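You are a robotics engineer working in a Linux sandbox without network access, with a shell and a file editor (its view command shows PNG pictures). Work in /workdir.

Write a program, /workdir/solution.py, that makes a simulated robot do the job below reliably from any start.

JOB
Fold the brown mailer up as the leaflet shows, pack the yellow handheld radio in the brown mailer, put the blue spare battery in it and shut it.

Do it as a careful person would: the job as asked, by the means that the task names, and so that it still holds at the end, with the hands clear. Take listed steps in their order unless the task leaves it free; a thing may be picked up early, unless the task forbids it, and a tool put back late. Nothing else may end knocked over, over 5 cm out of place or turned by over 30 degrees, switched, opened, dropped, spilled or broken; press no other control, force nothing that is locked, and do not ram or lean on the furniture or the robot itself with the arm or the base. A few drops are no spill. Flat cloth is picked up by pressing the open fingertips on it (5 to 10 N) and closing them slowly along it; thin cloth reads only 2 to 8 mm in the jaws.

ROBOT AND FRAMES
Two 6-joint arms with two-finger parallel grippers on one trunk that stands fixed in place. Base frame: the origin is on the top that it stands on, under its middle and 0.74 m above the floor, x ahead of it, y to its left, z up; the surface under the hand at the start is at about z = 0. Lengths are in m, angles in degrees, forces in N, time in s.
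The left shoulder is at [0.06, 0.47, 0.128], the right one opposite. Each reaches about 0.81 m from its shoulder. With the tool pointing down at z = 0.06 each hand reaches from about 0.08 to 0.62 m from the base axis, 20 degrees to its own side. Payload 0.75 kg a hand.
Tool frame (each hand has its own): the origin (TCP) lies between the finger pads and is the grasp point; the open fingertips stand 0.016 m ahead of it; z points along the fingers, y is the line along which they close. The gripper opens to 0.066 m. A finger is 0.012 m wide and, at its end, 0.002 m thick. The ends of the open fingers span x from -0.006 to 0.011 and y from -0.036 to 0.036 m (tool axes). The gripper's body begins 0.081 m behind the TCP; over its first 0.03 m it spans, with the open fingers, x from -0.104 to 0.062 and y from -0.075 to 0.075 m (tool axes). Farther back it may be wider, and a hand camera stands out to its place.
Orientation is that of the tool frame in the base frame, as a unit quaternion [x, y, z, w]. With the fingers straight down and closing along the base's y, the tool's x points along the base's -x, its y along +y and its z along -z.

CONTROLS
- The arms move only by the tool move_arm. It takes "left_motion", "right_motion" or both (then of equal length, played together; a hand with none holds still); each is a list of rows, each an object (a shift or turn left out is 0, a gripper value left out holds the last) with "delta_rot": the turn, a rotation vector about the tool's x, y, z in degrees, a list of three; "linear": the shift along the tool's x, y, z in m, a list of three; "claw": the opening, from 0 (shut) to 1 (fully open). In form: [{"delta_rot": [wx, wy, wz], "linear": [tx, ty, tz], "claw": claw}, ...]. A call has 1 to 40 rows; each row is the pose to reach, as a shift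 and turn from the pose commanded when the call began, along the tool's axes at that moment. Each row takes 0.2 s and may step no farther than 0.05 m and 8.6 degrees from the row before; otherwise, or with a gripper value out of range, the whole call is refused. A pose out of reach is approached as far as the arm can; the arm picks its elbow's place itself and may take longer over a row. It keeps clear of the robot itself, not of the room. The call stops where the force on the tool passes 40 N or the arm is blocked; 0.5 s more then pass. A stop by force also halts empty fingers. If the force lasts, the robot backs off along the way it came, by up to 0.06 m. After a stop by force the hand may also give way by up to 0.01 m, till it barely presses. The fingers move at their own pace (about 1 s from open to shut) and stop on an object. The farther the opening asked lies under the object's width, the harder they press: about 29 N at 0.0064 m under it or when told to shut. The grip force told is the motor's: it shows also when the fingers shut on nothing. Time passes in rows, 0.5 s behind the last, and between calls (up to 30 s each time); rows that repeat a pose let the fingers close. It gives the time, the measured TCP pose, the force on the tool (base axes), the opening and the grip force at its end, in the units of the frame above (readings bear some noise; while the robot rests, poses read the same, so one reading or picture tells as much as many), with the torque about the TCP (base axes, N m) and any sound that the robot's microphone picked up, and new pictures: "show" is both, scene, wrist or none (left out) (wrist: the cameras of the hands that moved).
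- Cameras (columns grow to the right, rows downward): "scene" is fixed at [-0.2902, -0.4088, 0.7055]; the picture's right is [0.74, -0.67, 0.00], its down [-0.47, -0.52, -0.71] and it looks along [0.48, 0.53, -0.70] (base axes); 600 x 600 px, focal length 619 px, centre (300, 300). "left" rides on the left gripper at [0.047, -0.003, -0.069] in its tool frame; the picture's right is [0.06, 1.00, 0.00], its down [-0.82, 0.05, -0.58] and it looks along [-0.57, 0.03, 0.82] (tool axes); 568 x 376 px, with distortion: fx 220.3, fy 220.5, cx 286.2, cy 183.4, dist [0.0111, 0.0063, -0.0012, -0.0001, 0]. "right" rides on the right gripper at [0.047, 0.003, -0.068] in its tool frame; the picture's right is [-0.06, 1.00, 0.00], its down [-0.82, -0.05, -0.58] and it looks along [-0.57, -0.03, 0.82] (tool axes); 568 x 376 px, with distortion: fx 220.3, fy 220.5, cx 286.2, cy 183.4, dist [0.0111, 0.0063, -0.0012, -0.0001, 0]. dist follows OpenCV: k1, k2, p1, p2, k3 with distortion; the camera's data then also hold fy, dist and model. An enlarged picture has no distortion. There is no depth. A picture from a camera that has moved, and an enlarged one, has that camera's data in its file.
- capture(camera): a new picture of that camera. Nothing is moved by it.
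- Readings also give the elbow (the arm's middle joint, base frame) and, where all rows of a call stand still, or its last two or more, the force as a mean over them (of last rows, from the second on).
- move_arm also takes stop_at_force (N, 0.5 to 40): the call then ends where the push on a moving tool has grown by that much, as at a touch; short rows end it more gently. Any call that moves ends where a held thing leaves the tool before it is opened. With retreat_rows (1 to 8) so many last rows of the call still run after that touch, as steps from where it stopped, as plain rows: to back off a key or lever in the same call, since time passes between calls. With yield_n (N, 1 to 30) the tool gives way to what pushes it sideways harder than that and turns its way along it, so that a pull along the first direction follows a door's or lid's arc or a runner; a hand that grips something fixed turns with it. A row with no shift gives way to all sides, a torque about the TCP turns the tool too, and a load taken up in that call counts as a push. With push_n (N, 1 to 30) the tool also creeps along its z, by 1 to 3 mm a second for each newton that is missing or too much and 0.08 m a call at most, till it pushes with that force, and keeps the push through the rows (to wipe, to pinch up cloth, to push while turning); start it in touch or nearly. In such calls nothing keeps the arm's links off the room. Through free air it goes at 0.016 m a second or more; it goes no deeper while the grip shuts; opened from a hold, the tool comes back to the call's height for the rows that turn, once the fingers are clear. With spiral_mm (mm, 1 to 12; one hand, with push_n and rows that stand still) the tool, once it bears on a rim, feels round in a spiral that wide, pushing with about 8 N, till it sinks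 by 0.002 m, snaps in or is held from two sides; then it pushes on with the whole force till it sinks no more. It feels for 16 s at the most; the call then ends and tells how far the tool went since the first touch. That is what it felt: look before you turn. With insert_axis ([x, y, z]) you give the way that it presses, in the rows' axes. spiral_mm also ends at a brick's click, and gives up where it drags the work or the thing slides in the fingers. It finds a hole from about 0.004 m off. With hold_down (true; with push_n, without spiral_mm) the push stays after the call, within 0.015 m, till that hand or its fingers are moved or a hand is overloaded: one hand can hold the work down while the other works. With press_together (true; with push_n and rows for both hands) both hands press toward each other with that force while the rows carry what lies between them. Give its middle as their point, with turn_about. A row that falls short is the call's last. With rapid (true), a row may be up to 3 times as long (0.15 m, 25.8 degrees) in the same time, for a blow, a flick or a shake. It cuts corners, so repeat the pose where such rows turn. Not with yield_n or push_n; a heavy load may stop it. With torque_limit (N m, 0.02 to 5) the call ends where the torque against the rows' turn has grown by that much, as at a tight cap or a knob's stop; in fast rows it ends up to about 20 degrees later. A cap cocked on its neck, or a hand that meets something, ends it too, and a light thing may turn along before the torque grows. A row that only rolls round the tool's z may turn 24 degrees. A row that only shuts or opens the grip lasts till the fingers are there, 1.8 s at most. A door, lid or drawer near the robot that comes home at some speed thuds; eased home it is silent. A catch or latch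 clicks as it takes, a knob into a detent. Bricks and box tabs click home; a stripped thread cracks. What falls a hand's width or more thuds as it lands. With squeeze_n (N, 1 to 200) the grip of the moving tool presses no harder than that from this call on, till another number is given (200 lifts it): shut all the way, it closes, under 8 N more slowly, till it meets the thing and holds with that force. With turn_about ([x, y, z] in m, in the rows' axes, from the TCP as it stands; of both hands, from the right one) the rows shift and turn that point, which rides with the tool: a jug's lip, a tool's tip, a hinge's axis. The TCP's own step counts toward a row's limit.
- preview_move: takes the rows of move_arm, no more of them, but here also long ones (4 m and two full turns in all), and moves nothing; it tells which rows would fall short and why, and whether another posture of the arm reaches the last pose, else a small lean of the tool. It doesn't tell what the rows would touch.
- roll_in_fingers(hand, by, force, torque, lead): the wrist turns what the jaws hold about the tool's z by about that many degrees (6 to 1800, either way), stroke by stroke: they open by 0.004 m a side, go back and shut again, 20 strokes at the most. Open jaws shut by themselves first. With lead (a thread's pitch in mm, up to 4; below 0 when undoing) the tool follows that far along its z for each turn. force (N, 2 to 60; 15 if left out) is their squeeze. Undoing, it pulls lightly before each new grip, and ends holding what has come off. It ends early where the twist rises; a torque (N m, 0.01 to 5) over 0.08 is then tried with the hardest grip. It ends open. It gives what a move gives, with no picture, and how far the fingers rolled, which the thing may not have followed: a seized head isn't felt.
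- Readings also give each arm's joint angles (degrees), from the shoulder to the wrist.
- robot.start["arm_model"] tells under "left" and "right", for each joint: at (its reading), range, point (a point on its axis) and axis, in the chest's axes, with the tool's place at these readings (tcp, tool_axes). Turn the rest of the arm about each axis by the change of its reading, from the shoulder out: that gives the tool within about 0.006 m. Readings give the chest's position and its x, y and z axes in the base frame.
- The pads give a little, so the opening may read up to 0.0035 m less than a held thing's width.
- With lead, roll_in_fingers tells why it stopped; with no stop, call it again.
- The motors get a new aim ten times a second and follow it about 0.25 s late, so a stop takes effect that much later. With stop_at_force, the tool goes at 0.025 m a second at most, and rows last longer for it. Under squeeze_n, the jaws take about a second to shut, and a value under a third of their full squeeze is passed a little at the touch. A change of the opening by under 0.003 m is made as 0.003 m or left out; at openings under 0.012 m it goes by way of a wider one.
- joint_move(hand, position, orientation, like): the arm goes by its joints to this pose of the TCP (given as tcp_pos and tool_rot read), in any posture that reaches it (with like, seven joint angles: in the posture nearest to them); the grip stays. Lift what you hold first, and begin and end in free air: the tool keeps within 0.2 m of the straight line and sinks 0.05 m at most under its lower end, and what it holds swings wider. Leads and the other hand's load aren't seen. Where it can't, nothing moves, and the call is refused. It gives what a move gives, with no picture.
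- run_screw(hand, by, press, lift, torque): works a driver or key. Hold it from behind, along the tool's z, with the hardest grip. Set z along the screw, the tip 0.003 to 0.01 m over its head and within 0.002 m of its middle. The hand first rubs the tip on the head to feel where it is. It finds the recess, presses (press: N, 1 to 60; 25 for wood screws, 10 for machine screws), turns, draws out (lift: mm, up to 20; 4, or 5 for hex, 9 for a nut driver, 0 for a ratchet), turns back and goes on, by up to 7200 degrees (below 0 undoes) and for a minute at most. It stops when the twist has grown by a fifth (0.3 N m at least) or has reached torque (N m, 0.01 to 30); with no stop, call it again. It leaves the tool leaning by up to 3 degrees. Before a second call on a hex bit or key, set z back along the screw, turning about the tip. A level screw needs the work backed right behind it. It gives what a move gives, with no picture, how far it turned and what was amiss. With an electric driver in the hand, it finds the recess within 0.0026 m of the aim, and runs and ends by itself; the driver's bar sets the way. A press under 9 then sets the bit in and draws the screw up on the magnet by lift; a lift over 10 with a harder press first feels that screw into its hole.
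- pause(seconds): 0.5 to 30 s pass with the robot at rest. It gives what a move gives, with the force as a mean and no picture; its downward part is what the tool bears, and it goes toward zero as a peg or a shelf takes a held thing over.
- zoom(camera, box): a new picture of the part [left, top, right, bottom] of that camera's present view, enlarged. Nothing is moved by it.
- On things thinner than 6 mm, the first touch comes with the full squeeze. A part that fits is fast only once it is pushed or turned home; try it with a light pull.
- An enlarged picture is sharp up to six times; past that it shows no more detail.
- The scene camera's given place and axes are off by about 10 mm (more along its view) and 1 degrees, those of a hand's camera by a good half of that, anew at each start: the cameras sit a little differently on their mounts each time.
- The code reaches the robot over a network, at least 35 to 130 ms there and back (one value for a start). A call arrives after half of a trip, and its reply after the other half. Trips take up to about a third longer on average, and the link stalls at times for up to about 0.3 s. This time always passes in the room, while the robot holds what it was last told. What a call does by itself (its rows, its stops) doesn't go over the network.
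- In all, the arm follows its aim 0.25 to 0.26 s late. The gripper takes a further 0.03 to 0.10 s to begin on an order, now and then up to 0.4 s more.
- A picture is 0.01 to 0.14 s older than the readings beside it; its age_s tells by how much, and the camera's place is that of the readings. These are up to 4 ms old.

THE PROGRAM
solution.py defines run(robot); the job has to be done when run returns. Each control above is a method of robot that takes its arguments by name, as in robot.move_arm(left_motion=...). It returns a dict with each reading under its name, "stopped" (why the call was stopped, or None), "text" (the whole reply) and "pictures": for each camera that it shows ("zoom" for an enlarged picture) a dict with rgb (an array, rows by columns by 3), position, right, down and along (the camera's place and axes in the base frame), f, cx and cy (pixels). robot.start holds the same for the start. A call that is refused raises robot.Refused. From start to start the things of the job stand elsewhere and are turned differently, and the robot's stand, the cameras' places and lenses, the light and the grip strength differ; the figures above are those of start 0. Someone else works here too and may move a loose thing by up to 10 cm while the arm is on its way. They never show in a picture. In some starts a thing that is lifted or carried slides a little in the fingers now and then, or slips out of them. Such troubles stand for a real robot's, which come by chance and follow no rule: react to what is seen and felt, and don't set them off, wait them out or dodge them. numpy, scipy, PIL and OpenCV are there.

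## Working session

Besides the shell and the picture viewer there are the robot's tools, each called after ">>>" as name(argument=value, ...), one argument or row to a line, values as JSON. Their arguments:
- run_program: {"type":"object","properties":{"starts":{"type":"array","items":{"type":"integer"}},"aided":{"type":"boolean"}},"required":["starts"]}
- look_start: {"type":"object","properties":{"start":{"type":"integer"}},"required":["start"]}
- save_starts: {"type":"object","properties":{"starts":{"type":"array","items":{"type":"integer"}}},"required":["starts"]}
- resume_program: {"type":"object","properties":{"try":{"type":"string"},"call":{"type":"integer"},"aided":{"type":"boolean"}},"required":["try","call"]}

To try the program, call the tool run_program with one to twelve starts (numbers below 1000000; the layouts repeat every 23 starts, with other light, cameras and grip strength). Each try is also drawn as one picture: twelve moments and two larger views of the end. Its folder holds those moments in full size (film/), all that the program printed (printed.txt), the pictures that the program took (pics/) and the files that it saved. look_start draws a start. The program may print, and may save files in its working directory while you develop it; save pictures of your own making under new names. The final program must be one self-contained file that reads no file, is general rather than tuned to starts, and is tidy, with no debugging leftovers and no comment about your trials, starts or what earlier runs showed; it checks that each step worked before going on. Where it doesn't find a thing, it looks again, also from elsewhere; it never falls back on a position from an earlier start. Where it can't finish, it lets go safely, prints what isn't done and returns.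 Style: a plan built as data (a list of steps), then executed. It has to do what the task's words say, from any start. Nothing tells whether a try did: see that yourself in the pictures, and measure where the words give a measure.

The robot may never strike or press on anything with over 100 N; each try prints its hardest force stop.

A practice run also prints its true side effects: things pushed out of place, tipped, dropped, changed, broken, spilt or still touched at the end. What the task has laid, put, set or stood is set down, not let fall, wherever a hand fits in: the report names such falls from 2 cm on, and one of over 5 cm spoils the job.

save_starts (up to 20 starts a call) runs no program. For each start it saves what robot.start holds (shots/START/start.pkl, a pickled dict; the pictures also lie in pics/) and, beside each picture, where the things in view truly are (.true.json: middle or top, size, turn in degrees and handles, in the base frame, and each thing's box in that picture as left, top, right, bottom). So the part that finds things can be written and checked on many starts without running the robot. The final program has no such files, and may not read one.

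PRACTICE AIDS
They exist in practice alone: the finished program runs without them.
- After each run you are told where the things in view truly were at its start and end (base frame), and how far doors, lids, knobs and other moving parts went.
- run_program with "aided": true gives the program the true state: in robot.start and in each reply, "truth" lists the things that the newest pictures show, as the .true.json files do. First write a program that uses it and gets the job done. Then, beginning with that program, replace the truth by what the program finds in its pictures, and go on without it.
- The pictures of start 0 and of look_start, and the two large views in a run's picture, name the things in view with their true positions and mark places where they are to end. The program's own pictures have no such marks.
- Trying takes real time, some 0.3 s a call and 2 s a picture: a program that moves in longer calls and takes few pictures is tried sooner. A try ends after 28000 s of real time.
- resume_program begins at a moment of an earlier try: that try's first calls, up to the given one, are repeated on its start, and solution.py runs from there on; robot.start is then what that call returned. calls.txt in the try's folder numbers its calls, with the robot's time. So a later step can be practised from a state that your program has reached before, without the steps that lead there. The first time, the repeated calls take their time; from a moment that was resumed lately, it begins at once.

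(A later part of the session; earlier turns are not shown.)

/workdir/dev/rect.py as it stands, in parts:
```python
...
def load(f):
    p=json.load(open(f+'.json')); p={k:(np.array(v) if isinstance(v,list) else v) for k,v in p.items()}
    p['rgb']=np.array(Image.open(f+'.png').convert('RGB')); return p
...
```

```bash
cd /workdir && cat src/50_fold.py dev/e8.py dev/build.py dev/devtools.py dev/dry.py
```

```text
# ---------------------------------------------------------------- folding

class Hinge:
    """A crease along the table: a point of it, and the azimuth in which its panel lies when flat."""

    def __init__(self, u, v, azimuth):
        self.point, self.out = vec(u, v, CARD / 2), heading(azimuth)

    def turned(self, angle, vector):
        return spin(angle * np.cross(self.out, EZ)) @ vector

    def at(self, angle, radius, off=0.0):
        """The point at this radius, and this far off the panel's middle on its outer side."""
        return self.point + self.turned(angle, radius * self.out - off * EZ)

    def push(self, angle, force):
        return self.turned(angle, force * EZ)


def resting(angle):
    """How far a crease stays folded after it was held at this angle."""
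    return 0.64 * (angle - 12)


class Folder(Cell):
    """The moves that make a box of the blank."""

    def approach(self, ways, clear=70):
        """Bring hands from free air to just short of these way points."""
        self.rig.swing({hand: [way.back(clear), way.back(12)] for hand, way in ways.items()})

    def leave(self, hands, clear=70):
        self.rig.move({hand: [self.arms[hand].goal.back(0), self.arms[hand].goal.back(clear)] for hand in hands}, speed=150)

    def retire(self, hands=HANDS):
        """Stand clear on the hands' own sides, looking at the mailer."""
        self.rig.swing({hand: [self.post(hand)] for hand in hands}, rest=1)

    def post(self, hand):
        side = SIDE[hand]
        return self.tip((-10, side * 170, 140), (side * 90, 10), 90 - side * 90, claw=1)

    def drag(self, goal, u, v):
        """Slide the mailer to a place with a fingertip of each hand on it."""
        grips = {hand: self.tip((u, side * v, CARD + 0.5), (side * 90, 12 - 8 * side), 90, force=(0, 0, -7))
                 for hand, side in SIDE.items()}
        self.approach(grips)
        self.rig.move({hand: [way.back(0), way] for hand, way in grips.items()}, speed=50)
        begin, paths = self.mailer.place.copy(), {hand: [] for hand in HANDS}
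        for share in np.linspace(0, 1, 5)[1:]:
            self.mailer.place[:] = begin + share * (goal - begin)
            for hand, way in grips.items():
                paths[hand].append(way.but(self.mailer.at(u, SIDE[hand] * v, CARD + 0.5) - way.p - way.R @ way.at))
        self.rig.move(paths, speed=70, rest=1)
        left, right = (self.arms[hand].point(grips[hand].at) for hand in HANDS)
        self.mailer.place[2] = np.degrees(np.arctan2(*(left - right)[1::-1])) - 90
        self.mailer.place[:2] = ((left + right) / 2 - self.mailer.R @ vec(u, 0, 0))[:2]
        self.leave(HANDS)

    def crack(self, hand, holder, hinge, radius, facing, closing, preload, angle):
        """Lift a flat panel by the grip of a finger pad on its edge, far enough for it to stay off the table."""
        normal, finger = heading(facing), -round(cos(facing - closing) * -1)
        def edge(fold, out=0.0, force=(0, 0, 0)):
            return self.tip(hinge.at(fold, radius, 0.8) + (out + 1) * normal, (facing, 10), closing, 1, finger, force)
        other = OTHER[hand]
        self.approach({hand: edge(0, 7), other: holder})
        self.rig.settle([hand])
        braced = holder.but(force=holder.force + self.mailer.R @ normal * preload / 4)
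        self.rig.move({hand: [edge(0, 6, (0, 0, -3)), edge(0, 0, -3 * normal - 3 * EZ), edge(0, 0, -preload * normal - 3 * EZ)],
                       other: [holder, holder, braced]}, speed=35)
        arm = self.arms[hand]
        radius += np.clip((self.mailer.R @ hinge.out) @ (arm.point(arm.goal.at) - arm.goal.p - arm.goal.R @ arm.goal.at), -4, 4)
        say(self, 'edge')
        self.rig.move({hand: [edge(fold, 0, hinge.turned(fold, 2 * EZ - preload * (1 - (fold / angle) ** 2 / 3) * normal))
                              for fold in np.linspace(0, angle, 6)[1:]]}, speed=1.1 * radius)
        say(self, 'lifted', [hand])
        self.rig.move({hand: [edge(angle), edge(angle - 5, 25)], other: [holder]}, speed=100)

    def crack_back(self):
        holder = self.tip((15, 10, CARD + 0.5), (120, 20), 90, force=(0, 0, -16))
        self.crack("right", holder, Hinge(HALF_U, -92, 0), 158.4, -20, 160, 8, 42)
        self.mailer["back"] = 14
        self.leave(["left"])

    def raise_back(self):
        hinge = Hinge(HALF_U, -95, 0)
        holder = self.tip((-85, 40, CARD + 0.5), (150, 33), 60, force=(0, 0, -16))
        def finger(angle, radius, off, v, tilt, force=0.0):
            return self.tip(hinge.at(angle, radius, off) + (v + 95) * EY, (-20, tilt), 160, force=hinge.push(angle, force))
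        self.rig.swing({"right": [finger(10, 200, 0, -112, 48), finger(4, 175, 0, -105, 48)],
                        "left": [holder.back(70), holder.back(12)]})
        self.rig.move({"left": [holder.back(0), holder], "right": [finger(3, 160, 0, -100, 48), finger(3, 145, 0, -95, 48)]}, speed=60)
        path = [finger(angle, 138, 3 + 20 * np.tan(np.radians(max(0, 60 - angle))), -92, 48, 1) for angle in range(20, 91, 10)]
        self.mailer["back"] = 90
        self.rig.move({"right": path}, speed=130)
        say(self, 'up'); self.view('scene'); angles()
        path = [finger(92, 110, 3, -60, 48, 1), finger(95, 55, 3, -30, 48, 2)]
        path += [finger(angle, 55, 3, -30, 48 - (angle - 95) * 0.4, 3) for angle in range(105, 136, 10)]
        self.mailer["back"] = 135
        self.rig.move({"right": path}, speed=80)
        say(self, 'over'); self.view('scene'); angles()
        self.rig.call("pause", seconds=6)
        self.mailer["back"] = resting(135)
        self.rig.move({"right": [finger(angle, 55, 3, -30, 48) for angle in (115, 95, 75)] + [finger(70, 55, 3, -30, 48).back(40)]}, speed=120)
        self.leave(HANDS, 50)

    def crack_front(self):
        holder = self.tip((5, -45, CARD + 0.5), (-90, 30), 180, force=(0, 0, -18))
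        self.crack("left", holder, Hinge(-HALF_U, 28, 180), 64.8, 180, 0, 13, 36)
        self.mailer["front"] = 8

    def raise_front(self):
        hinge = Hinge(-HALF_U, 30, 180)
        def finger(angle, radius, off, tilt, force=0.0):
            return self.tip(hinge.at(angle, radius, off), (180, tilt), 0, force=hinge.push(angle, force))
        self.rig.move({"left": [finger(15, 85, 0, 40), finger(1, 75, 0, 40), finger(1, 60, 0, 40)]}, speed=80)
        path = [finger(angle, 53, 3 + 12 * np.tan(np.radians(max(0, 60 - angle))), 40, 1 + angle / 60) for angle in range(25, 136, 10)]
        self.mailer["front"] = 135
        self.rig.move({"left": path}, speed=70)
        say(self, 'over'); self.view('scene'); angles()
        self.rig.call("pause", seconds=6)
        self.mailer["front"] = resting(135)
        self.rig.move({"left": [finger(angle, 53, 3, 40) for angle in (115, 95, 70)]}, speed=120)
        self.leave(HANDS)
def run(robot):
    c=restore(robot)
    c.drag(vec(143,140,-20),85,100); c.retire(); look(c,'S1',slack=8)
    c.crack_back(); look(c,'cracked',['back','lid'])
    c.raise_back(); c.retire(); look(c,'back',['back','lid']); checkpoint('back',c)
    c.drag(vec(250,135,0),-10,120); c.retire(); look(c,'S2',['back','lid'],slack=8)
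    c.crack_front(); look(c,'cracked',['front'])
    c.raise_front(); c.retire(); look(c,'front',['front','back','lid']); checkpoint('front',c)
#!/usr/bin/env python3
"""build.py exp.py [checkpoint.pkl] : development solution"""
import sys,glob,base64,zlib,pickle
src=''.join(open(f).read() for f in sorted(glob.glob('/workdir/src/[0-8]*.py')))
src+=open('/workdir/dev/devtools.py').read()
if len(sys.argv)>2:
    raw=open(sys.argv[2],'rb').read(); print('resume: try',sys.argv[2].split('/')[-2],'call',pickle.loads(raw)[0])
    src+='\nSTATE=%r\n'%base64.b64encode(zlib.compress(raw)).decode()
else: src+='\nSTATE=None\n'
src+=open(sys.argv[1]).read()
compile(src,'solution.py','exec')
open('/workdir/solution.py','w').write(src)

# ---- development only
import pickle, base64, zlib, time
np.set_printoptions(precision=1,suppress=True,linewidth=200)
class Dev:
    n=0; T={}; scene=None; saved=[]
_call=Rig.call
def _devcall(self,control,**a):
    r=_call(self,control,**a); Dev.n+=1; Dev.t=r.get('time_s',getattr(Dev,'t',0))
    for t in r.get('truth',[]) or []:
        if t['name'].startswith('brown mailer'): t['n']=Dev.n
        Dev.T[t['name'].replace('brown mailer ','')]=t
    extra=[l for l in r['text'].split('\n') if not l.startswith(('time_s','left_','right_','chest','left joints','right joints','stops so far'))]
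    if extra and control in('move_arm','joint_move'): print('   !!',Dev.n,extra)
    return r
Rig.call=_devcall
def short(k): return k.replace('left ','L').replace('right ','R').replace(' wall','').replace(' flap','').replace('lid wing','wing').replace('back ear','be').replace('front ear','fe').replace('wall ','')
def angles(tag=''):
    m=Dev.T.get('brown mailer')
    if m: print('   >',tag,' '.join(f"{short(k)}={t['now']:.0f}{'' if t.get('n',0)>=Dev.n-2 else '?'}" for k,t in sorted(Dev.T.items()) if 'now' in t and abs(t['now'])>0.9),[round(x*1e3) for x in m['centre']],m['yaw'],'tilt',m['tilt'])
def checkpoint(name,obj):
    rig=obj.rig; rb=rig.robot; rig.robot=None
    open(f'ck_{name}.pkl','wb').write(pickle.dumps((Dev.n,flat(obj)))); rig.robot=rb; print('== checkpoint',name,'call',Dev.n,'t',Dev.t)
def flat(o):
    if type(o).__module__==Rig.__module__: return ('@obj',type(o).__name__,flat(o.__dict__))
    if isinstance(o,dict): return {k:flat(v) for k,v in o.items()}
    if isinstance(o,list): return [flat(v) for v in o]
    return o
def unflat(o):
    if isinstance(o,tuple) and len(o)==3 and isinstance(o[0],str) and o[0]=='@obj':
        x=object.__new__(globals()[o[1]]); x.__dict__.update(unflat(o[2])); return x
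    if isinstance(o,dict): return {k:unflat(v) for k,v in o.items()}
    if isinstance(o,list): return [unflat(v) for v in o]
    return o
def restore(robot,cls=None):
    n,o=pickle.loads(zlib.decompress(base64.b64decode(STATE))); o=unflat(o); o.rig.robot=robot; o.arms=o.rig.arms; Dev.n=n; o.__class__=[v for v in globals().values() if isinstance(v,type) and issubclass(v,Cell)][-1]
    return o
def say(c,tag,hs=HANDS):
    o=f"{tag}"
    for h in hs:
        a=c.arms[h]; p=a.point(a.goal.at)
        o+=f" | {h[0]} tip{c.mailer.local(p)} err{c.mailer.R.T@(p-a.goal.p-a.goal.R@a.goal.at)} F{c.mailer.R.T@a.force} w{a.width:.1f}"
    print(o)
def zoom(c,X,half):
    v=Dev.scene=Dev.scene or c.view('scene'); px=v.project(X); p,R=v.camera(); h=min(299,half*v.lens['f']/((X-p)@R[:,2]))
    px=np.clip(px,h,600-h); return c.view('scene',[px[0]-h,px[1]-h,px[0]+h,px[1]+h])
def truth_place(c):
    loc={'lid':(171.3,0),'tuck flap':(252.5,0),'back wall':(86.5,0)}
    m=Dev.T['brown mailer']; return vec(m['centre'][0]*1e3,m['centre'][1]*1e3,m['yaw']+90)
DRY=False
def look(c,tag,panels=(),cams=('left','right','scene'),slack=5,keep=True):
    was=c.mailer.place.copy(); wf=c.mailer.folds.copy(); e,s=c.locate(cams,panels,slack); m=c.mailer
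    print('  look',tag,was,'->',m.place,' '.join(f"{short(n)}={m[n]:.0f}±{s[2+NAMES.index(n)]:.0f}" for n in panels),[(int(x.agreeing().sum()),x.expected) for x in e]); angles()
    if not keep: m.place[:]=was; m.folds[:]=wf
"""dry.py [-v]: run solution.py kinematically from its STATE; prints joint ranges and clearances per move"""
import sys,pickle
from scipy.spatial import cKDTree
exec(open('/workdir/solution.py').read())
def box(lo,hi,s=8):
    g=np.stack(np.meshgrid(*[np.linspace(a,b,max(2,int((b-a)/s)+1)) for a,b in zip(lo,hi)]),-1).reshape(-1,3)
    return g[((g==np.array(lo))|(g==np.array(hi))).any(1)]
PARTS={'rail':box((-22,-75,-111),(22,75,-81)),'mount':box((-104,-25,-125),(0,25,-81)),'cam':box((25,-25,-111),(65,25,-62)),'wrist':box((-35,-35,-225),(35,35,-111),12)}
def cloud(arm,q,claw):
    p,R,pts,_=arm.chain(q+arm.zero); F=[]
    for d in range(18,98,6):
        w=min(28,6+d*.34); t=min(27,2+d*.36)
        for s in(1,-1): F+=[(x,s*(33*claw+y),16-d) for x in np.linspace(-w,w,7) for y in(0,t)]
    C={k:v@R.T+p for k,v in {**PARTS,'finger':np.array(F)}.items()}
    C['arm']=np.array([pts[2]+(pts[4]-pts[2])*k+o for k in np.linspace(0,1,12) for o in np.vstack([np.eye(3),-np.eye(3)])*30])
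    return C
G=np.stack(np.meshgrid(np.arange(-120,283,4.),np.arange(-228,229,4.)),-1).reshape(-1,2)
PP=[(lambda g:np.c_[g,np.full(len(g),1.5)])(G[inside(G,p[3])]) for p in PANELS.values()]
OWN=np.concatenate([[i]*len(p) for i,p in enumerate(PP)])
class Mock:
    def __getattr__(s,k):
        def f(**a):
            if k=='pause': Dev.t+=a['seconds']
            return {'text':'','stopped':None}
        return f
VERB='-v' in sys.argv; last={}
def play(self,aims,**o):
    import inspect
    who=[f.function for f in inspect.stack()[1:5] if f.function not in('move','swing','<module>')][:2]
    m=CELL[0].mailer; n=len(next(iter(aims.values()))); best={}; now=np.r_[m.place,m.folds]; was=last.get('m',now); last['m']=now
    Q={h:np.array(LOG[h][-n:] if len(LOG[h])>=n else LOG[h]+LOG[h][-1:]*(n-len(LOG[h]))) if LOG[h] else None for h in aims}
    for i in range(n):
        t=Mailer(); x=was+(now-was)*(i+1)/n if not o.get('rapid') else now; t.place,t.folds=x[:3],x[3:]
        tree=cKDTree(np.vstack([p@R.T+s for p,R,s in zip(PP,*t.frames())]))
        C={h:cloud(a,Q[h][i] if Q.get(h) is not None else a.goal_q,aims[h][i][1] if h in aims else a.goal.claw) for h,a in self.arms.items()}
        A={h:np.vstack(list(c.values())) for h,c in C.items()}
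        d={'hands':cKDTree(A['left']).query(A['right'],distance_upper_bound=99)[0].min()}
        for h,c in C.items():
            d[h[0]+'.post']=np.hypot(A[h][:,0]+.08*A[h][:,2],A[h][:,1]).min()-25; d[h[0]+'.table']=min(v[:,2].min() for k,v in c.items() if k!='finger'); d[h[0]+'.leaflet']=.85*(435-(A[h][:,0]-.6*A[h][:,2]).max())
            d[h[0]+'.base']=np.where(A[h][:,2]<150,np.hypot(A[h][:,0]-60,np.abs(A[h][:,1])-470)-60,99).min()
            for k,v in c.items():
                dd,ii=tree.query(v,distance_upper_bound=12)
                for j in np.flatnonzero(dd<(4 if k=='finger' else 9)):
                    key=f"{h[0]}.{k}/{short(NAMES[OWN[ii[j]]])}"; d[key]=min(d.get(key,99),dd[j]-1.5)
        for k,v in d.items(): best[k]=min(best.get(k,99),v)
    bad={k:round(v) for k,v in best.items() if v<15}
    for h in aims:
        a=self.arms[h]; R=np.array([a.aim]+[r[0] for r in aims[h]]); P=[a.chain(q)[:2] for q in R]; k=3 if o.get('rapid') else 1
        if max(np.linalg.norm(b[0]-c[0]) for b,c in zip(P,P[1:]))>48*k or max(np.linalg.norm(turn_of(b[1].T@c[1])) for b,c in zip(P,P[1:]))>8.4*k: bad[h[0]+'.ROW']=1
        if R[:,4].min()<20: bad[h[0]+'.wristangle']=round(R[:,4].min())
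        if R[:,2].min()<25 or R[:,2].max()>160: bad[h[0]+'.elbow']=(round(R[:,2].min()),round(R[:,2].max()))
        if np.abs(R[:,5]).max()>165: bad[h[0]+'.rotate']=round(np.abs(R[:,5]).max())
        if np.abs(np.diff(R,axis=0)).max()>16: bad[h[0]+'.jstep']=round(np.abs(np.diff(R,axis=0)).max())
        a.aim=R[-1]; a.q=a.goal_q.copy(); a.width=66*a.goal.claw
    for h in LOG: LOG[h].clear()
    Dev.t+=.2*n+.6
    if VERB or bad: print(f'  {Dev.t:.0f}s',*who,n,str(bad).replace("'",""),*([f"{h[0]}{self.arms[h].q.round().astype(int)}" for h in aims] if VERB else []))
LOG={h:[] for h in HANDS}; _af=Arm.aim_for
def af(self,way,q): LOG[self.name].append(q); return _af(self,way,q)
Arm.aim_for=af; CELL=[]; _res=restore
def restore(r): CELL.append(_res(r)); return CELL[0]
Dev.t=0
Rig.play=play; Cell.view=lambda *a,**k:None; Cell.locate=lambda *a,**k:None; say=lambda c,t,h=0:None; checkpoint=lambda *a:None; zoom=lambda *a:None; look=lambda *a,**k:None; DRY=True
run(Mock()); print('time',round(Dev.t))
```

View /workdir/start0/pics/000_scene.png

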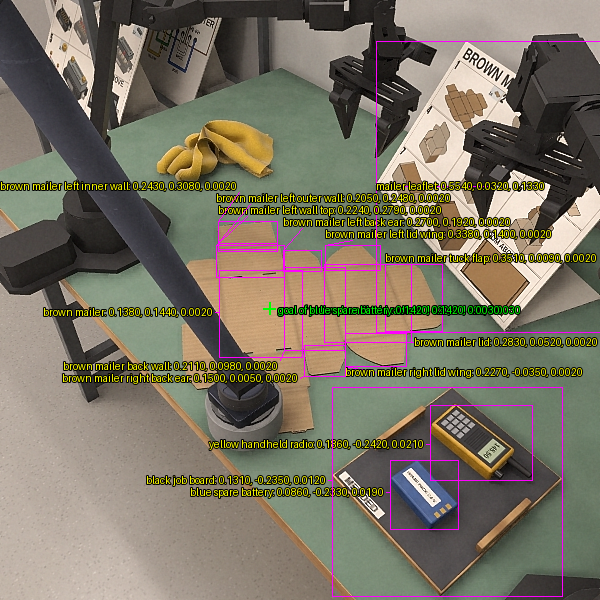

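```bash
cd /workdir && ls tmp runs/018_start14 runs/018_start14/pics runs/016_start14 runs/016_start14/pics shots/14 shots/14/pics; nproc; free -g; cat shots/14/pics/*scene.true.json | python3 -c "
import json,sys
for t in json.load(sys.stdin): print(t)
" | cut -c1-420
```

```text
runs/016_start14:
calls.txt
ck_front.pkl
film
film.png
pics
printed.txt
solution.py

runs/016_start14/pics:
049_left.json
049_left.png
051_left.json
051_left.png
055_left.json
055_left.png
057_left.json
057_left.png
060_left.json
060_left.png
062_left.json
062_left.png
064_left.json
064_left.png
067_left.json
067_left.png
069_left.json
069_left.png
071_left.json
071_left.png
075_left.json
075_left.png

runs/018_start14:
calls.txt
ck_set.pkl
film
film.png
pics
printed.txt
solution.py

runs/018_start14/pics:
053_left.json
053_left.png
057_left.json
057_left.png
060_left.json
060_left.png
064_left.json
064_left.png
066_left.json
066_left.png
071_left.json
071_left.png
073_left.json
073_left.png
077_left.json
077_left.png
079_left.json
079_left.png
083_left.json
083_left.png
085_left.json
085_left.png
091_left.json
091_left.png
093_left.json
093_left.png
099_left.json
099_left.png
101_left.json
101_left.png
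104_left.json
104_left.png
107_left.json
107_left.png

shots/14:
pics
start.pkl

shots/14/pics:
000_left.json
000_left.png
000_left.true.json
000_right.json
000_right.png
000_right.true.json
000_scene.json
000_scene.png
000_scene.true.json

tmp:
a.png
leaf.png
loc.pkl
m0.png
m1.png
m2.png
m3.png
2
               total        used        free      shared  buff/cache   available
Mem:               3           0           3           0           0           3
Swap:              0           0           0
time_s
things
```

View /workdir/tmp/leaf.png

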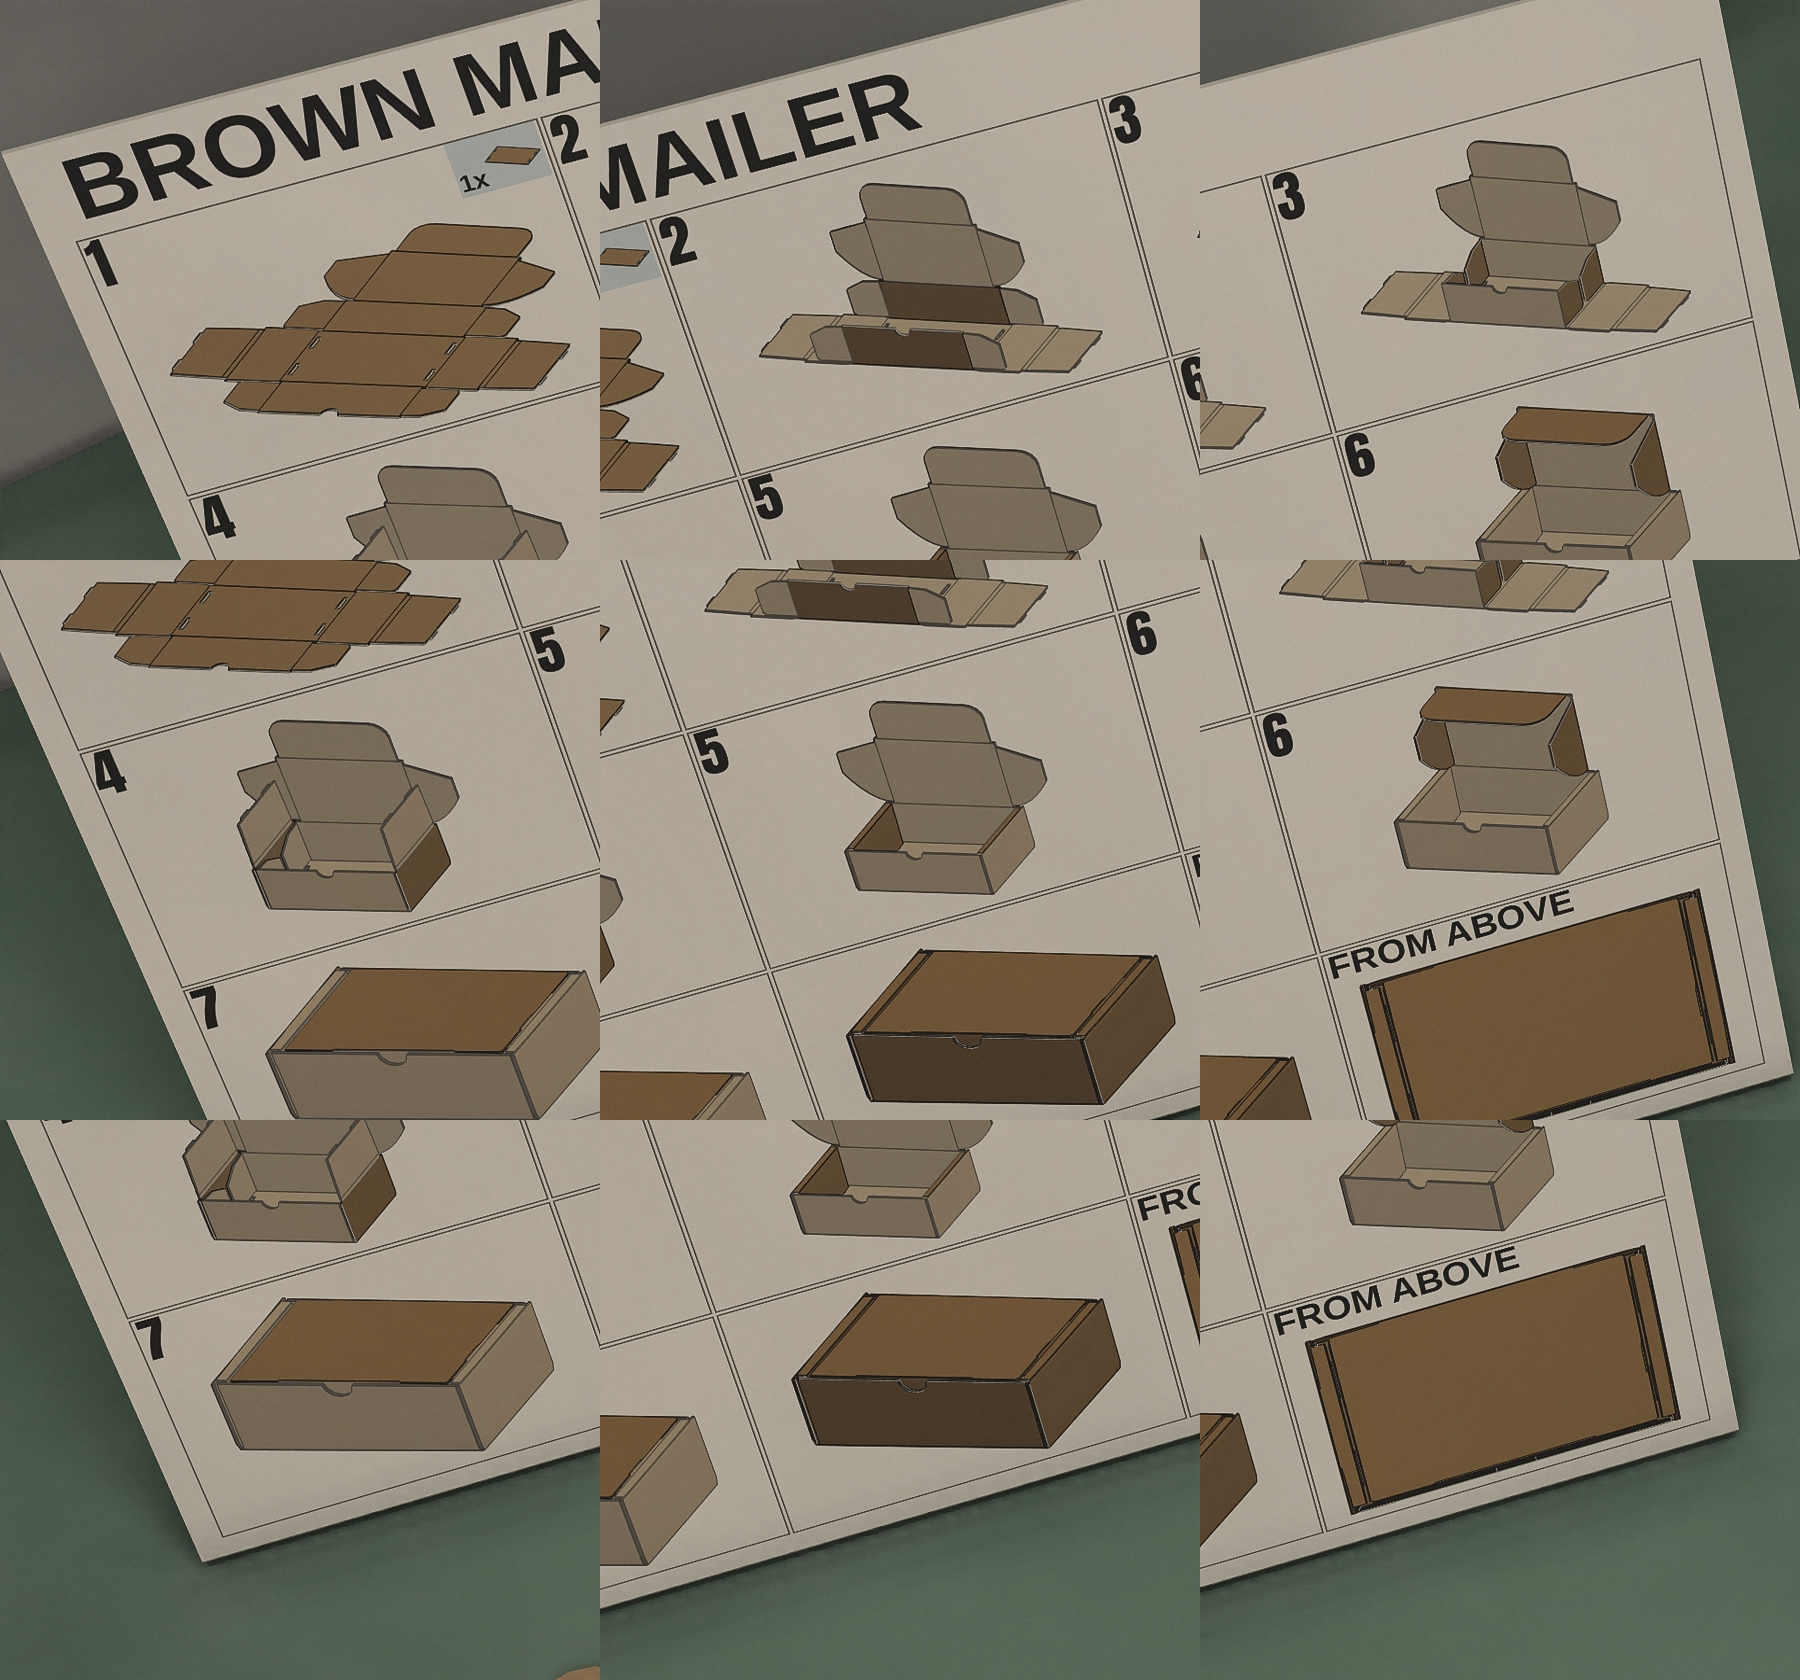

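```bash
cd /workdir && python3 -c "
import json,sys
for t in json.load(open('shots/14/pics/000_scene.true.json'))['things']: print(t)
" | cut -c1-460; cat runs/018_start14/calls.txt | head -50 | cut -c1-200; cat dev/reach.py dev/top.py
```

```text
{'name': 'brown mailer', 'centre': [0.156, 0.147, 0.002], 'size': [0.181, 0.108, 0.003], 'yaw': -92.0, 'tilt': 0, 'foot_top_z': [0.0, 0.003], 'box': [168, 181, 273, 283]}
{'name': 'yellow handheld radio', 'centre': [0.136, -0.223, 0.021], 'size': [0.125, 0.05, 0.022], 'yaw': -86.0, 'tilt': 0, 'foot_top_z': [0.01, 0.032], 'box': [294, 360, 370, 432]}
{'name': 'brown mailer inside', 'top': [0.16, 0.147, 0.003], 'size': [0.137, 0.081], 'yaw': -92.0}
{'name': 'blue spare battery', 'centre': [0.035, -0.221, 0.019], 'size': [0.072, 0.044, 0.017], 'yaw': -93.0, 'tilt': 0, 'foot_top_z': [0.01, 0.027], 'box': [247, 410, 298, 470]}
{'name': 'brown mailer lid', 'centre': [0.327, 0.141, 0.002], 'moves': 'turns', 'axis': [-0.04, -1.0, 0.0], 'pivot': [0.275, 0.143, 0.002], 'now': -0.0, 'shut_open': [90.0, 0.0], 'box': [259, 148, 355, 233]}
{'name': 'brown mailer back wall', 'centre': [0.242, 0.144, 0.002], 'moves': 'turns', 'axis': [-0.04, -1.0, 0.0], 'pivot': [0.21, 0.145, 0.002], 'now': -0.0, 'shut_open': [90.0, 0.0], 'box': [224, 168, 306, 253]}
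{'name': 'brown mailer left lid wing', 'centre': [0.331, 0.244, 0.002], 'handles': [[0.342, 0.268, 0.002]], 'moves': 'turns', 'axis': [1.0, -0.04, 0.0], 'pivot': [0.329, 0.22, 0.002], 'now': 0.0, 'shut_open': [90.0, 0.0], 'box': [257, 135, 304, 170]}
{'name': 'brown mailer left back ear', 'centre': [0.245, 0.255, 0.002], 'handles': [[0.242, 0.274, 0.002]], 'moves': 'turns', 'axis': [1.0, -0.04, 0.0], 'pivot': [0.246, 0.231, 0.002], 'now': 0.0, 'shut_open': [90.0, 0.0], 'box': [214, 154, 255, 182]}
{'name': 'brown mailer tuck flap', 'centre': [0.408, 0.138, 0.002], 'handles': [[0.429, 0.137, 0.002]], 'moves': 'turns', 'axis': [-0.04, -1.0, 0.0], 'pivot': [0.379, 0.139, 0.002], 'now': -0.0, 'shut_open': [90.0, 0.0], 'box': [309, 141, 376, 206]}
{'name': 'brown mailer right lid wing', 'centre': [0.323, 0.037, 0.002], 'handles': [[0.333, 0.013, 0.002]], 'moves': 'turns', 'axis': [-1.0, 0.04, 0.0], 'pivot': [0.323, 0.061, 0.002], 'now': 0.0, 'shut_open': [90.0, 0.0], 'box': [305, 209, 360, 245]}
{'name': 'brown mailer right back ear', 'centre': [0.237, 0.033, 0.002], 'handles': [[0.232, 0.015, 0.002]], 'moves': 'turns', 'axis': [-1.0, 0.04, 0.0], 'pivot': [0.24, 0.057, 0.002], 'now': 0.0, 'shut_open': [90.0, 0.0], 'box': [274, 236, 312, 273]}
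{'name': 'brown mailer left outer wall', 'centre': [0.161, 0.271, 0.002], 'moves': 'turns', 'axis': [1.0, -0.04, 0.0], 'pivot': [0.159, 0.238, 0.002], 'now': -0.0, 'shut_open': [90.0, 0.0], 'box': [152, 157, 223, 206]}
{'name': 'brown mailer left wall top', 'centre': [0.162, 0.307, 0.002], 'moves': 'turns', 'axis': [1.0, -0.04, 0.0], 'pivot': [0.162, 0.303, 0.002], 'now': 0.0, 'shut_open': [90.0, 0.0], 'box': [153, 156, 205, 181]}
{'name': 'brown mailer right inner wall', 'centre': [0.148, -0.047, 0.002], 'handles': [[0.148, -0.071, 0.002]], 'moves': 'turns', 'axis': [-1.0, 0.04, 0.0], 'pivot': [0.15, -0.015, 0.002], 'now': 0.0, 'shut_open': [90.0, 0.0], 'box': [238, 286, 313, 345]}
{'name': 'mailer leaflet', 'centre': [0.565, -0.026, 0.133], 'size': [0.42, 0.193, 0.265], 'yaw': -82.0, 'tilt': 0, 'foot_top_z': [0.0, 0.265], 'box': [349, 0, 600, 301]}
{'name': 'brown mailer right outer wall', 'centre': [0.151, 0.024, 0.002], 'moves': 'turns', 'axis': [-1.0, 0.04, 0.0], 'pivot': [0.152, 0.057, 0.002], 'now': -0.0, 'shut_open': [90.0, 0.0], 'box': [216, 253, 294, 313]}
1 1.5 s joint_move
2 3.0 s joint_move
3 3.2 s capture
4 5.8 s move_arm
5 5.9 s capture
6 8.9 s move_arm
7 9.0 s capture
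8 12.9 s move_arm
9 13.1 s capture
10 15.8 s move_arm
11 16.0 s capture
12 19.7 s move_arm
13 19.8 s capture
14 23.0 s move_arm
15 23.2 s capture
16 25.7 s move_arm
17 29.8 s move_arm
18 29.9 s capture
19 32.7 s move_arm
20 32.8 s capture
21 36.9 s move_arm
22 37.0 s capture
23 39.9 s move_arm
24 40.0 s capture
25 43.7 s move_arm
26 43.8 s capture
27 47.1 s move_arm
28 47.2 s capture
29 51.6 s move_arm
30 58.3 s move_arm
31 59.4 s move_arm
32 60.4 s move_arm
33 61.5 s move_arm
34 62.5 s move_arm
35 64.6 s move_arm
36 65.8 s move_arm
37 67.5 s move_arm
38 67.6 s capture
39 69.1 s move_arm
40 69.3 s capture
41 74.6 s move_arm
42 77.6 s move_arm
43 77.8 s capture
44 80.2 s move_arm
45 80.4 s capture
46 82.9 s move_arm
47 88.5 s pause
48 88.6 s capture
49 91.1 s move_arm
50 91.2 s capture
import pickle,glob,sys
src=''.join(open(f).read() for f in sorted(glob.glob('/workdir/src/[0-8]*.py'))); exec(src)
np.set_printoptions(precision=1,suppress=True,linewidth=200)
st=pickle.load(open('/workdir/shots/14/start.pkl','rb'))
A={h:Arm(h,st) for h in HANDS}
if __name__=='__main__':
    for h in HANDS: print(h,A[h].home,A[h].limits.tolist(),A[h].points,A[h].hinges.round(2))
    import json
    for s in range(23):
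        T={t['name']:t for f in glob.glob(f'/workdir/shots/{s}/**/*.true.json',recursive=True) for t in (lambda j:j if isinstance(j,list) else j.get('things',[]))(json.load(open(f)))}
        print(s,{k.split()[-1]:([round(x*1e3) for x in t.get('centre',t.get('top'))[:2]],round(t.get('yaw',0))) for k,t in T.items() if not k.startswith('brown mailer ')})
import sys,json; sys.path.insert(0,'dev')
from rect import *
out=[]
for s in sys.argv[1:]:
    p=load(f'shots/{s}/pics/000_scene')
    X,Y=np.meshgrid(np.arange(-120,560,1.4),np.arange(520,-380,-1.4))
    m=proj(p,np.stack([X,Y,0*X],-1)/1e3).astype(np.float32)-.5
    im=cv2.remap(p['rgb'],m[...,0],m[...,1],cv2.INTER_CUBIC)
    px=lambda x,y:(int((x+120)/1.4),int((520-y)/1.4))
    for x in range(-100,560,100):
        for y in range(-300,520,100): cv2.drawMarker(im,px(x,y),(255,0,0) if x==y==0 else (255,255,255),0,8)
    cv2.circle(im,px(0,0),int(45/1.4),(255,0,0),1); cv2.circle(im,px(60,470),int(100/1.4),(255,0,0),1)
    out.append(im)
Image.fromarray(np.hstack(out)).save('tmp/a.png')
```

```bash
cd /workdir && cat dev/e6.py dev/e7.py; cat runs/018_start14/printed.txt | cut -c1-220 | head -60
```

```text
def run(robot):
    c=restore(robot); rig=c.rig
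    H=lambda z,f=0,p=0:c.tip((15,-35,z),(-.2,.5,-1),EY,0,force=(-p,0,-f))
    def F(a,r,t=0,f=(0,0,0),dz=0,tilt=.2,claw=1): return c.tip((-54-r*cos(a)-t*sin(a)-1,28,r*sin(a)-t*cos(a)+dz),(tilt,0,-1),EX,claw,finger=-1,force=f)
    def look(tag): c.view('left'); angles(tag)
    rig.move({'right':[H(80),H(12)],'left':[F(0,71,dz=80),F(0,71,dz=12)]}); rig.settle(HANDS)
    rig.move({'right':[H(4),H(4,18)],'left':[F(0,70,dz=1),F(0,70,dz=1,f=(0,0,-3))]},speed=25,rest=1); say(c,'down')
    P=12
    rig.move({'left':[F(0,65,dz=1,f=(3,0,-3)),F(0,65,dz=1,f=(P,0,-3))],'right':[H(4,18),H(4,18,3)]},speed=25); say(c,'edge')
    rig.move({'left':[F(a,65,f=(P*cos(a)+2*sin(a),0,-P*sin(a)+2*cos(a))) for a,P in ((8,12),(16,12),(24,11),(32,9),(40,7))]},speed=60); say(c,'a40'); look('')
    rig.move({'left':[F(40,65),F(30,80)],'right':[H(4,12)]},speed=50,rest=1); look('free')
    if Dev.T.get('front wall',{'now':20})['now']<5: return
    checkpoint('front',c)
    rig.move({'left':[F(3,75,tilt=.6),F(3,62,tilt=.6)]},speed=50)
    for lo,top in((20,70),(50,90),(60,110),(70,130)):
        rig.move({'left':[F(a,50 if a>30 else 55,1.5,dz=1.5,tilt=.6) for a in range(lo,top+1,10)]},speed=50,rest=1); say(c,f'top{top}',['left']); look('held')
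        rig.move({'left':[F(a,50,1.5,dz=1.5,tilt=.6) for a in range(top-10,top-61,-10)]},speed=50,rest=1); look('free')
    rig.call('pause',seconds=20); look('later')
def run(robot):
    c=restore(robot); rig=c.rig; c.mailer.place+=(3,1,-2)
    def F(a,r,t=0,f=0,dz=0,tilt=.6,claw=1,v=28): return c.tip((-54-r*cos(a)-t*sin(a)-1,v,r*sin(a)-t*cos(a)+dz),(tilt,0,-1),EX,claw,finger=-1 if claw else 0,force=(f*sin(a),0,f*cos(a)))
    def look(tag): c.view('left'); angles(tag)
    rig.move({'left':[F(3,75),F(3,62)]+[F(a,55,1.5,2,dz=1.5) for a in range(20,81,10)]+[F(20,80),F(20,80,claw=0),F(10,55,claw=0)]},speed=70)
    top=130
    for wait in (0,5,10,15,30,60,60):
        rig.move({'left':[F(a,50,2.5,2.5,dz=1.5,claw=0) for a in [*range(40 if wait==0 else 60,top,10),top]]},speed=90,rest=1)
        for k in range(0,wait,30): rig.call('pause',seconds=min(30,wait))
        look(f'held {wait}')
        rig.move({'left':[F(a,50,2.5,dz=1.5,claw=0) for a in range(top-10,44,-10)]},speed=90,rest=1); look('free')
    for k in range(2): rig.call('pause',seconds=30); look('later')
    checkpoint('set',c)
   > held 0 front=129 [159, 149, 2] -94.0 tilt 0
   > free front=66 [159, 149, 2] -94.0 tilt 0
   > held 5 front=130 [159, 149, 2] -94.0 tilt 0
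   > free front=76 [159, 149, 2] -94.0 tilt 0
   > held 10 front=128 [159, 149, 2] -94.0 tilt 0
   > free front=76 [159, 149, 2] -94.0 tilt 0
   > held 15 front=131 [159, 149, 2] -94.0 tilt 0
   > free front=78 [159, 149, 2] -94.0 tilt 0
   > held 30 front=131 [160, 149, 2] -94.0 tilt 0
   > free front=78 [160, 149, 2] -94.0 tilt 0
   > held 60 front=130 [160, 149, 2] -94.0 tilt 0
   > free front=78 [160, 149, 2] -94.0 tilt 0
   > held 60 front=130 [160, 149, 2] -94.0 tilt 0
   > free front=78 [160, 149, 2] -94.0 tilt 0
   > later front=78 [160, 149, 2] -94.0 tilt 0
   > later front=78 [160, 149, 2] -94.0 tilt 0
== checkpoint set call 81 t 358.4
```

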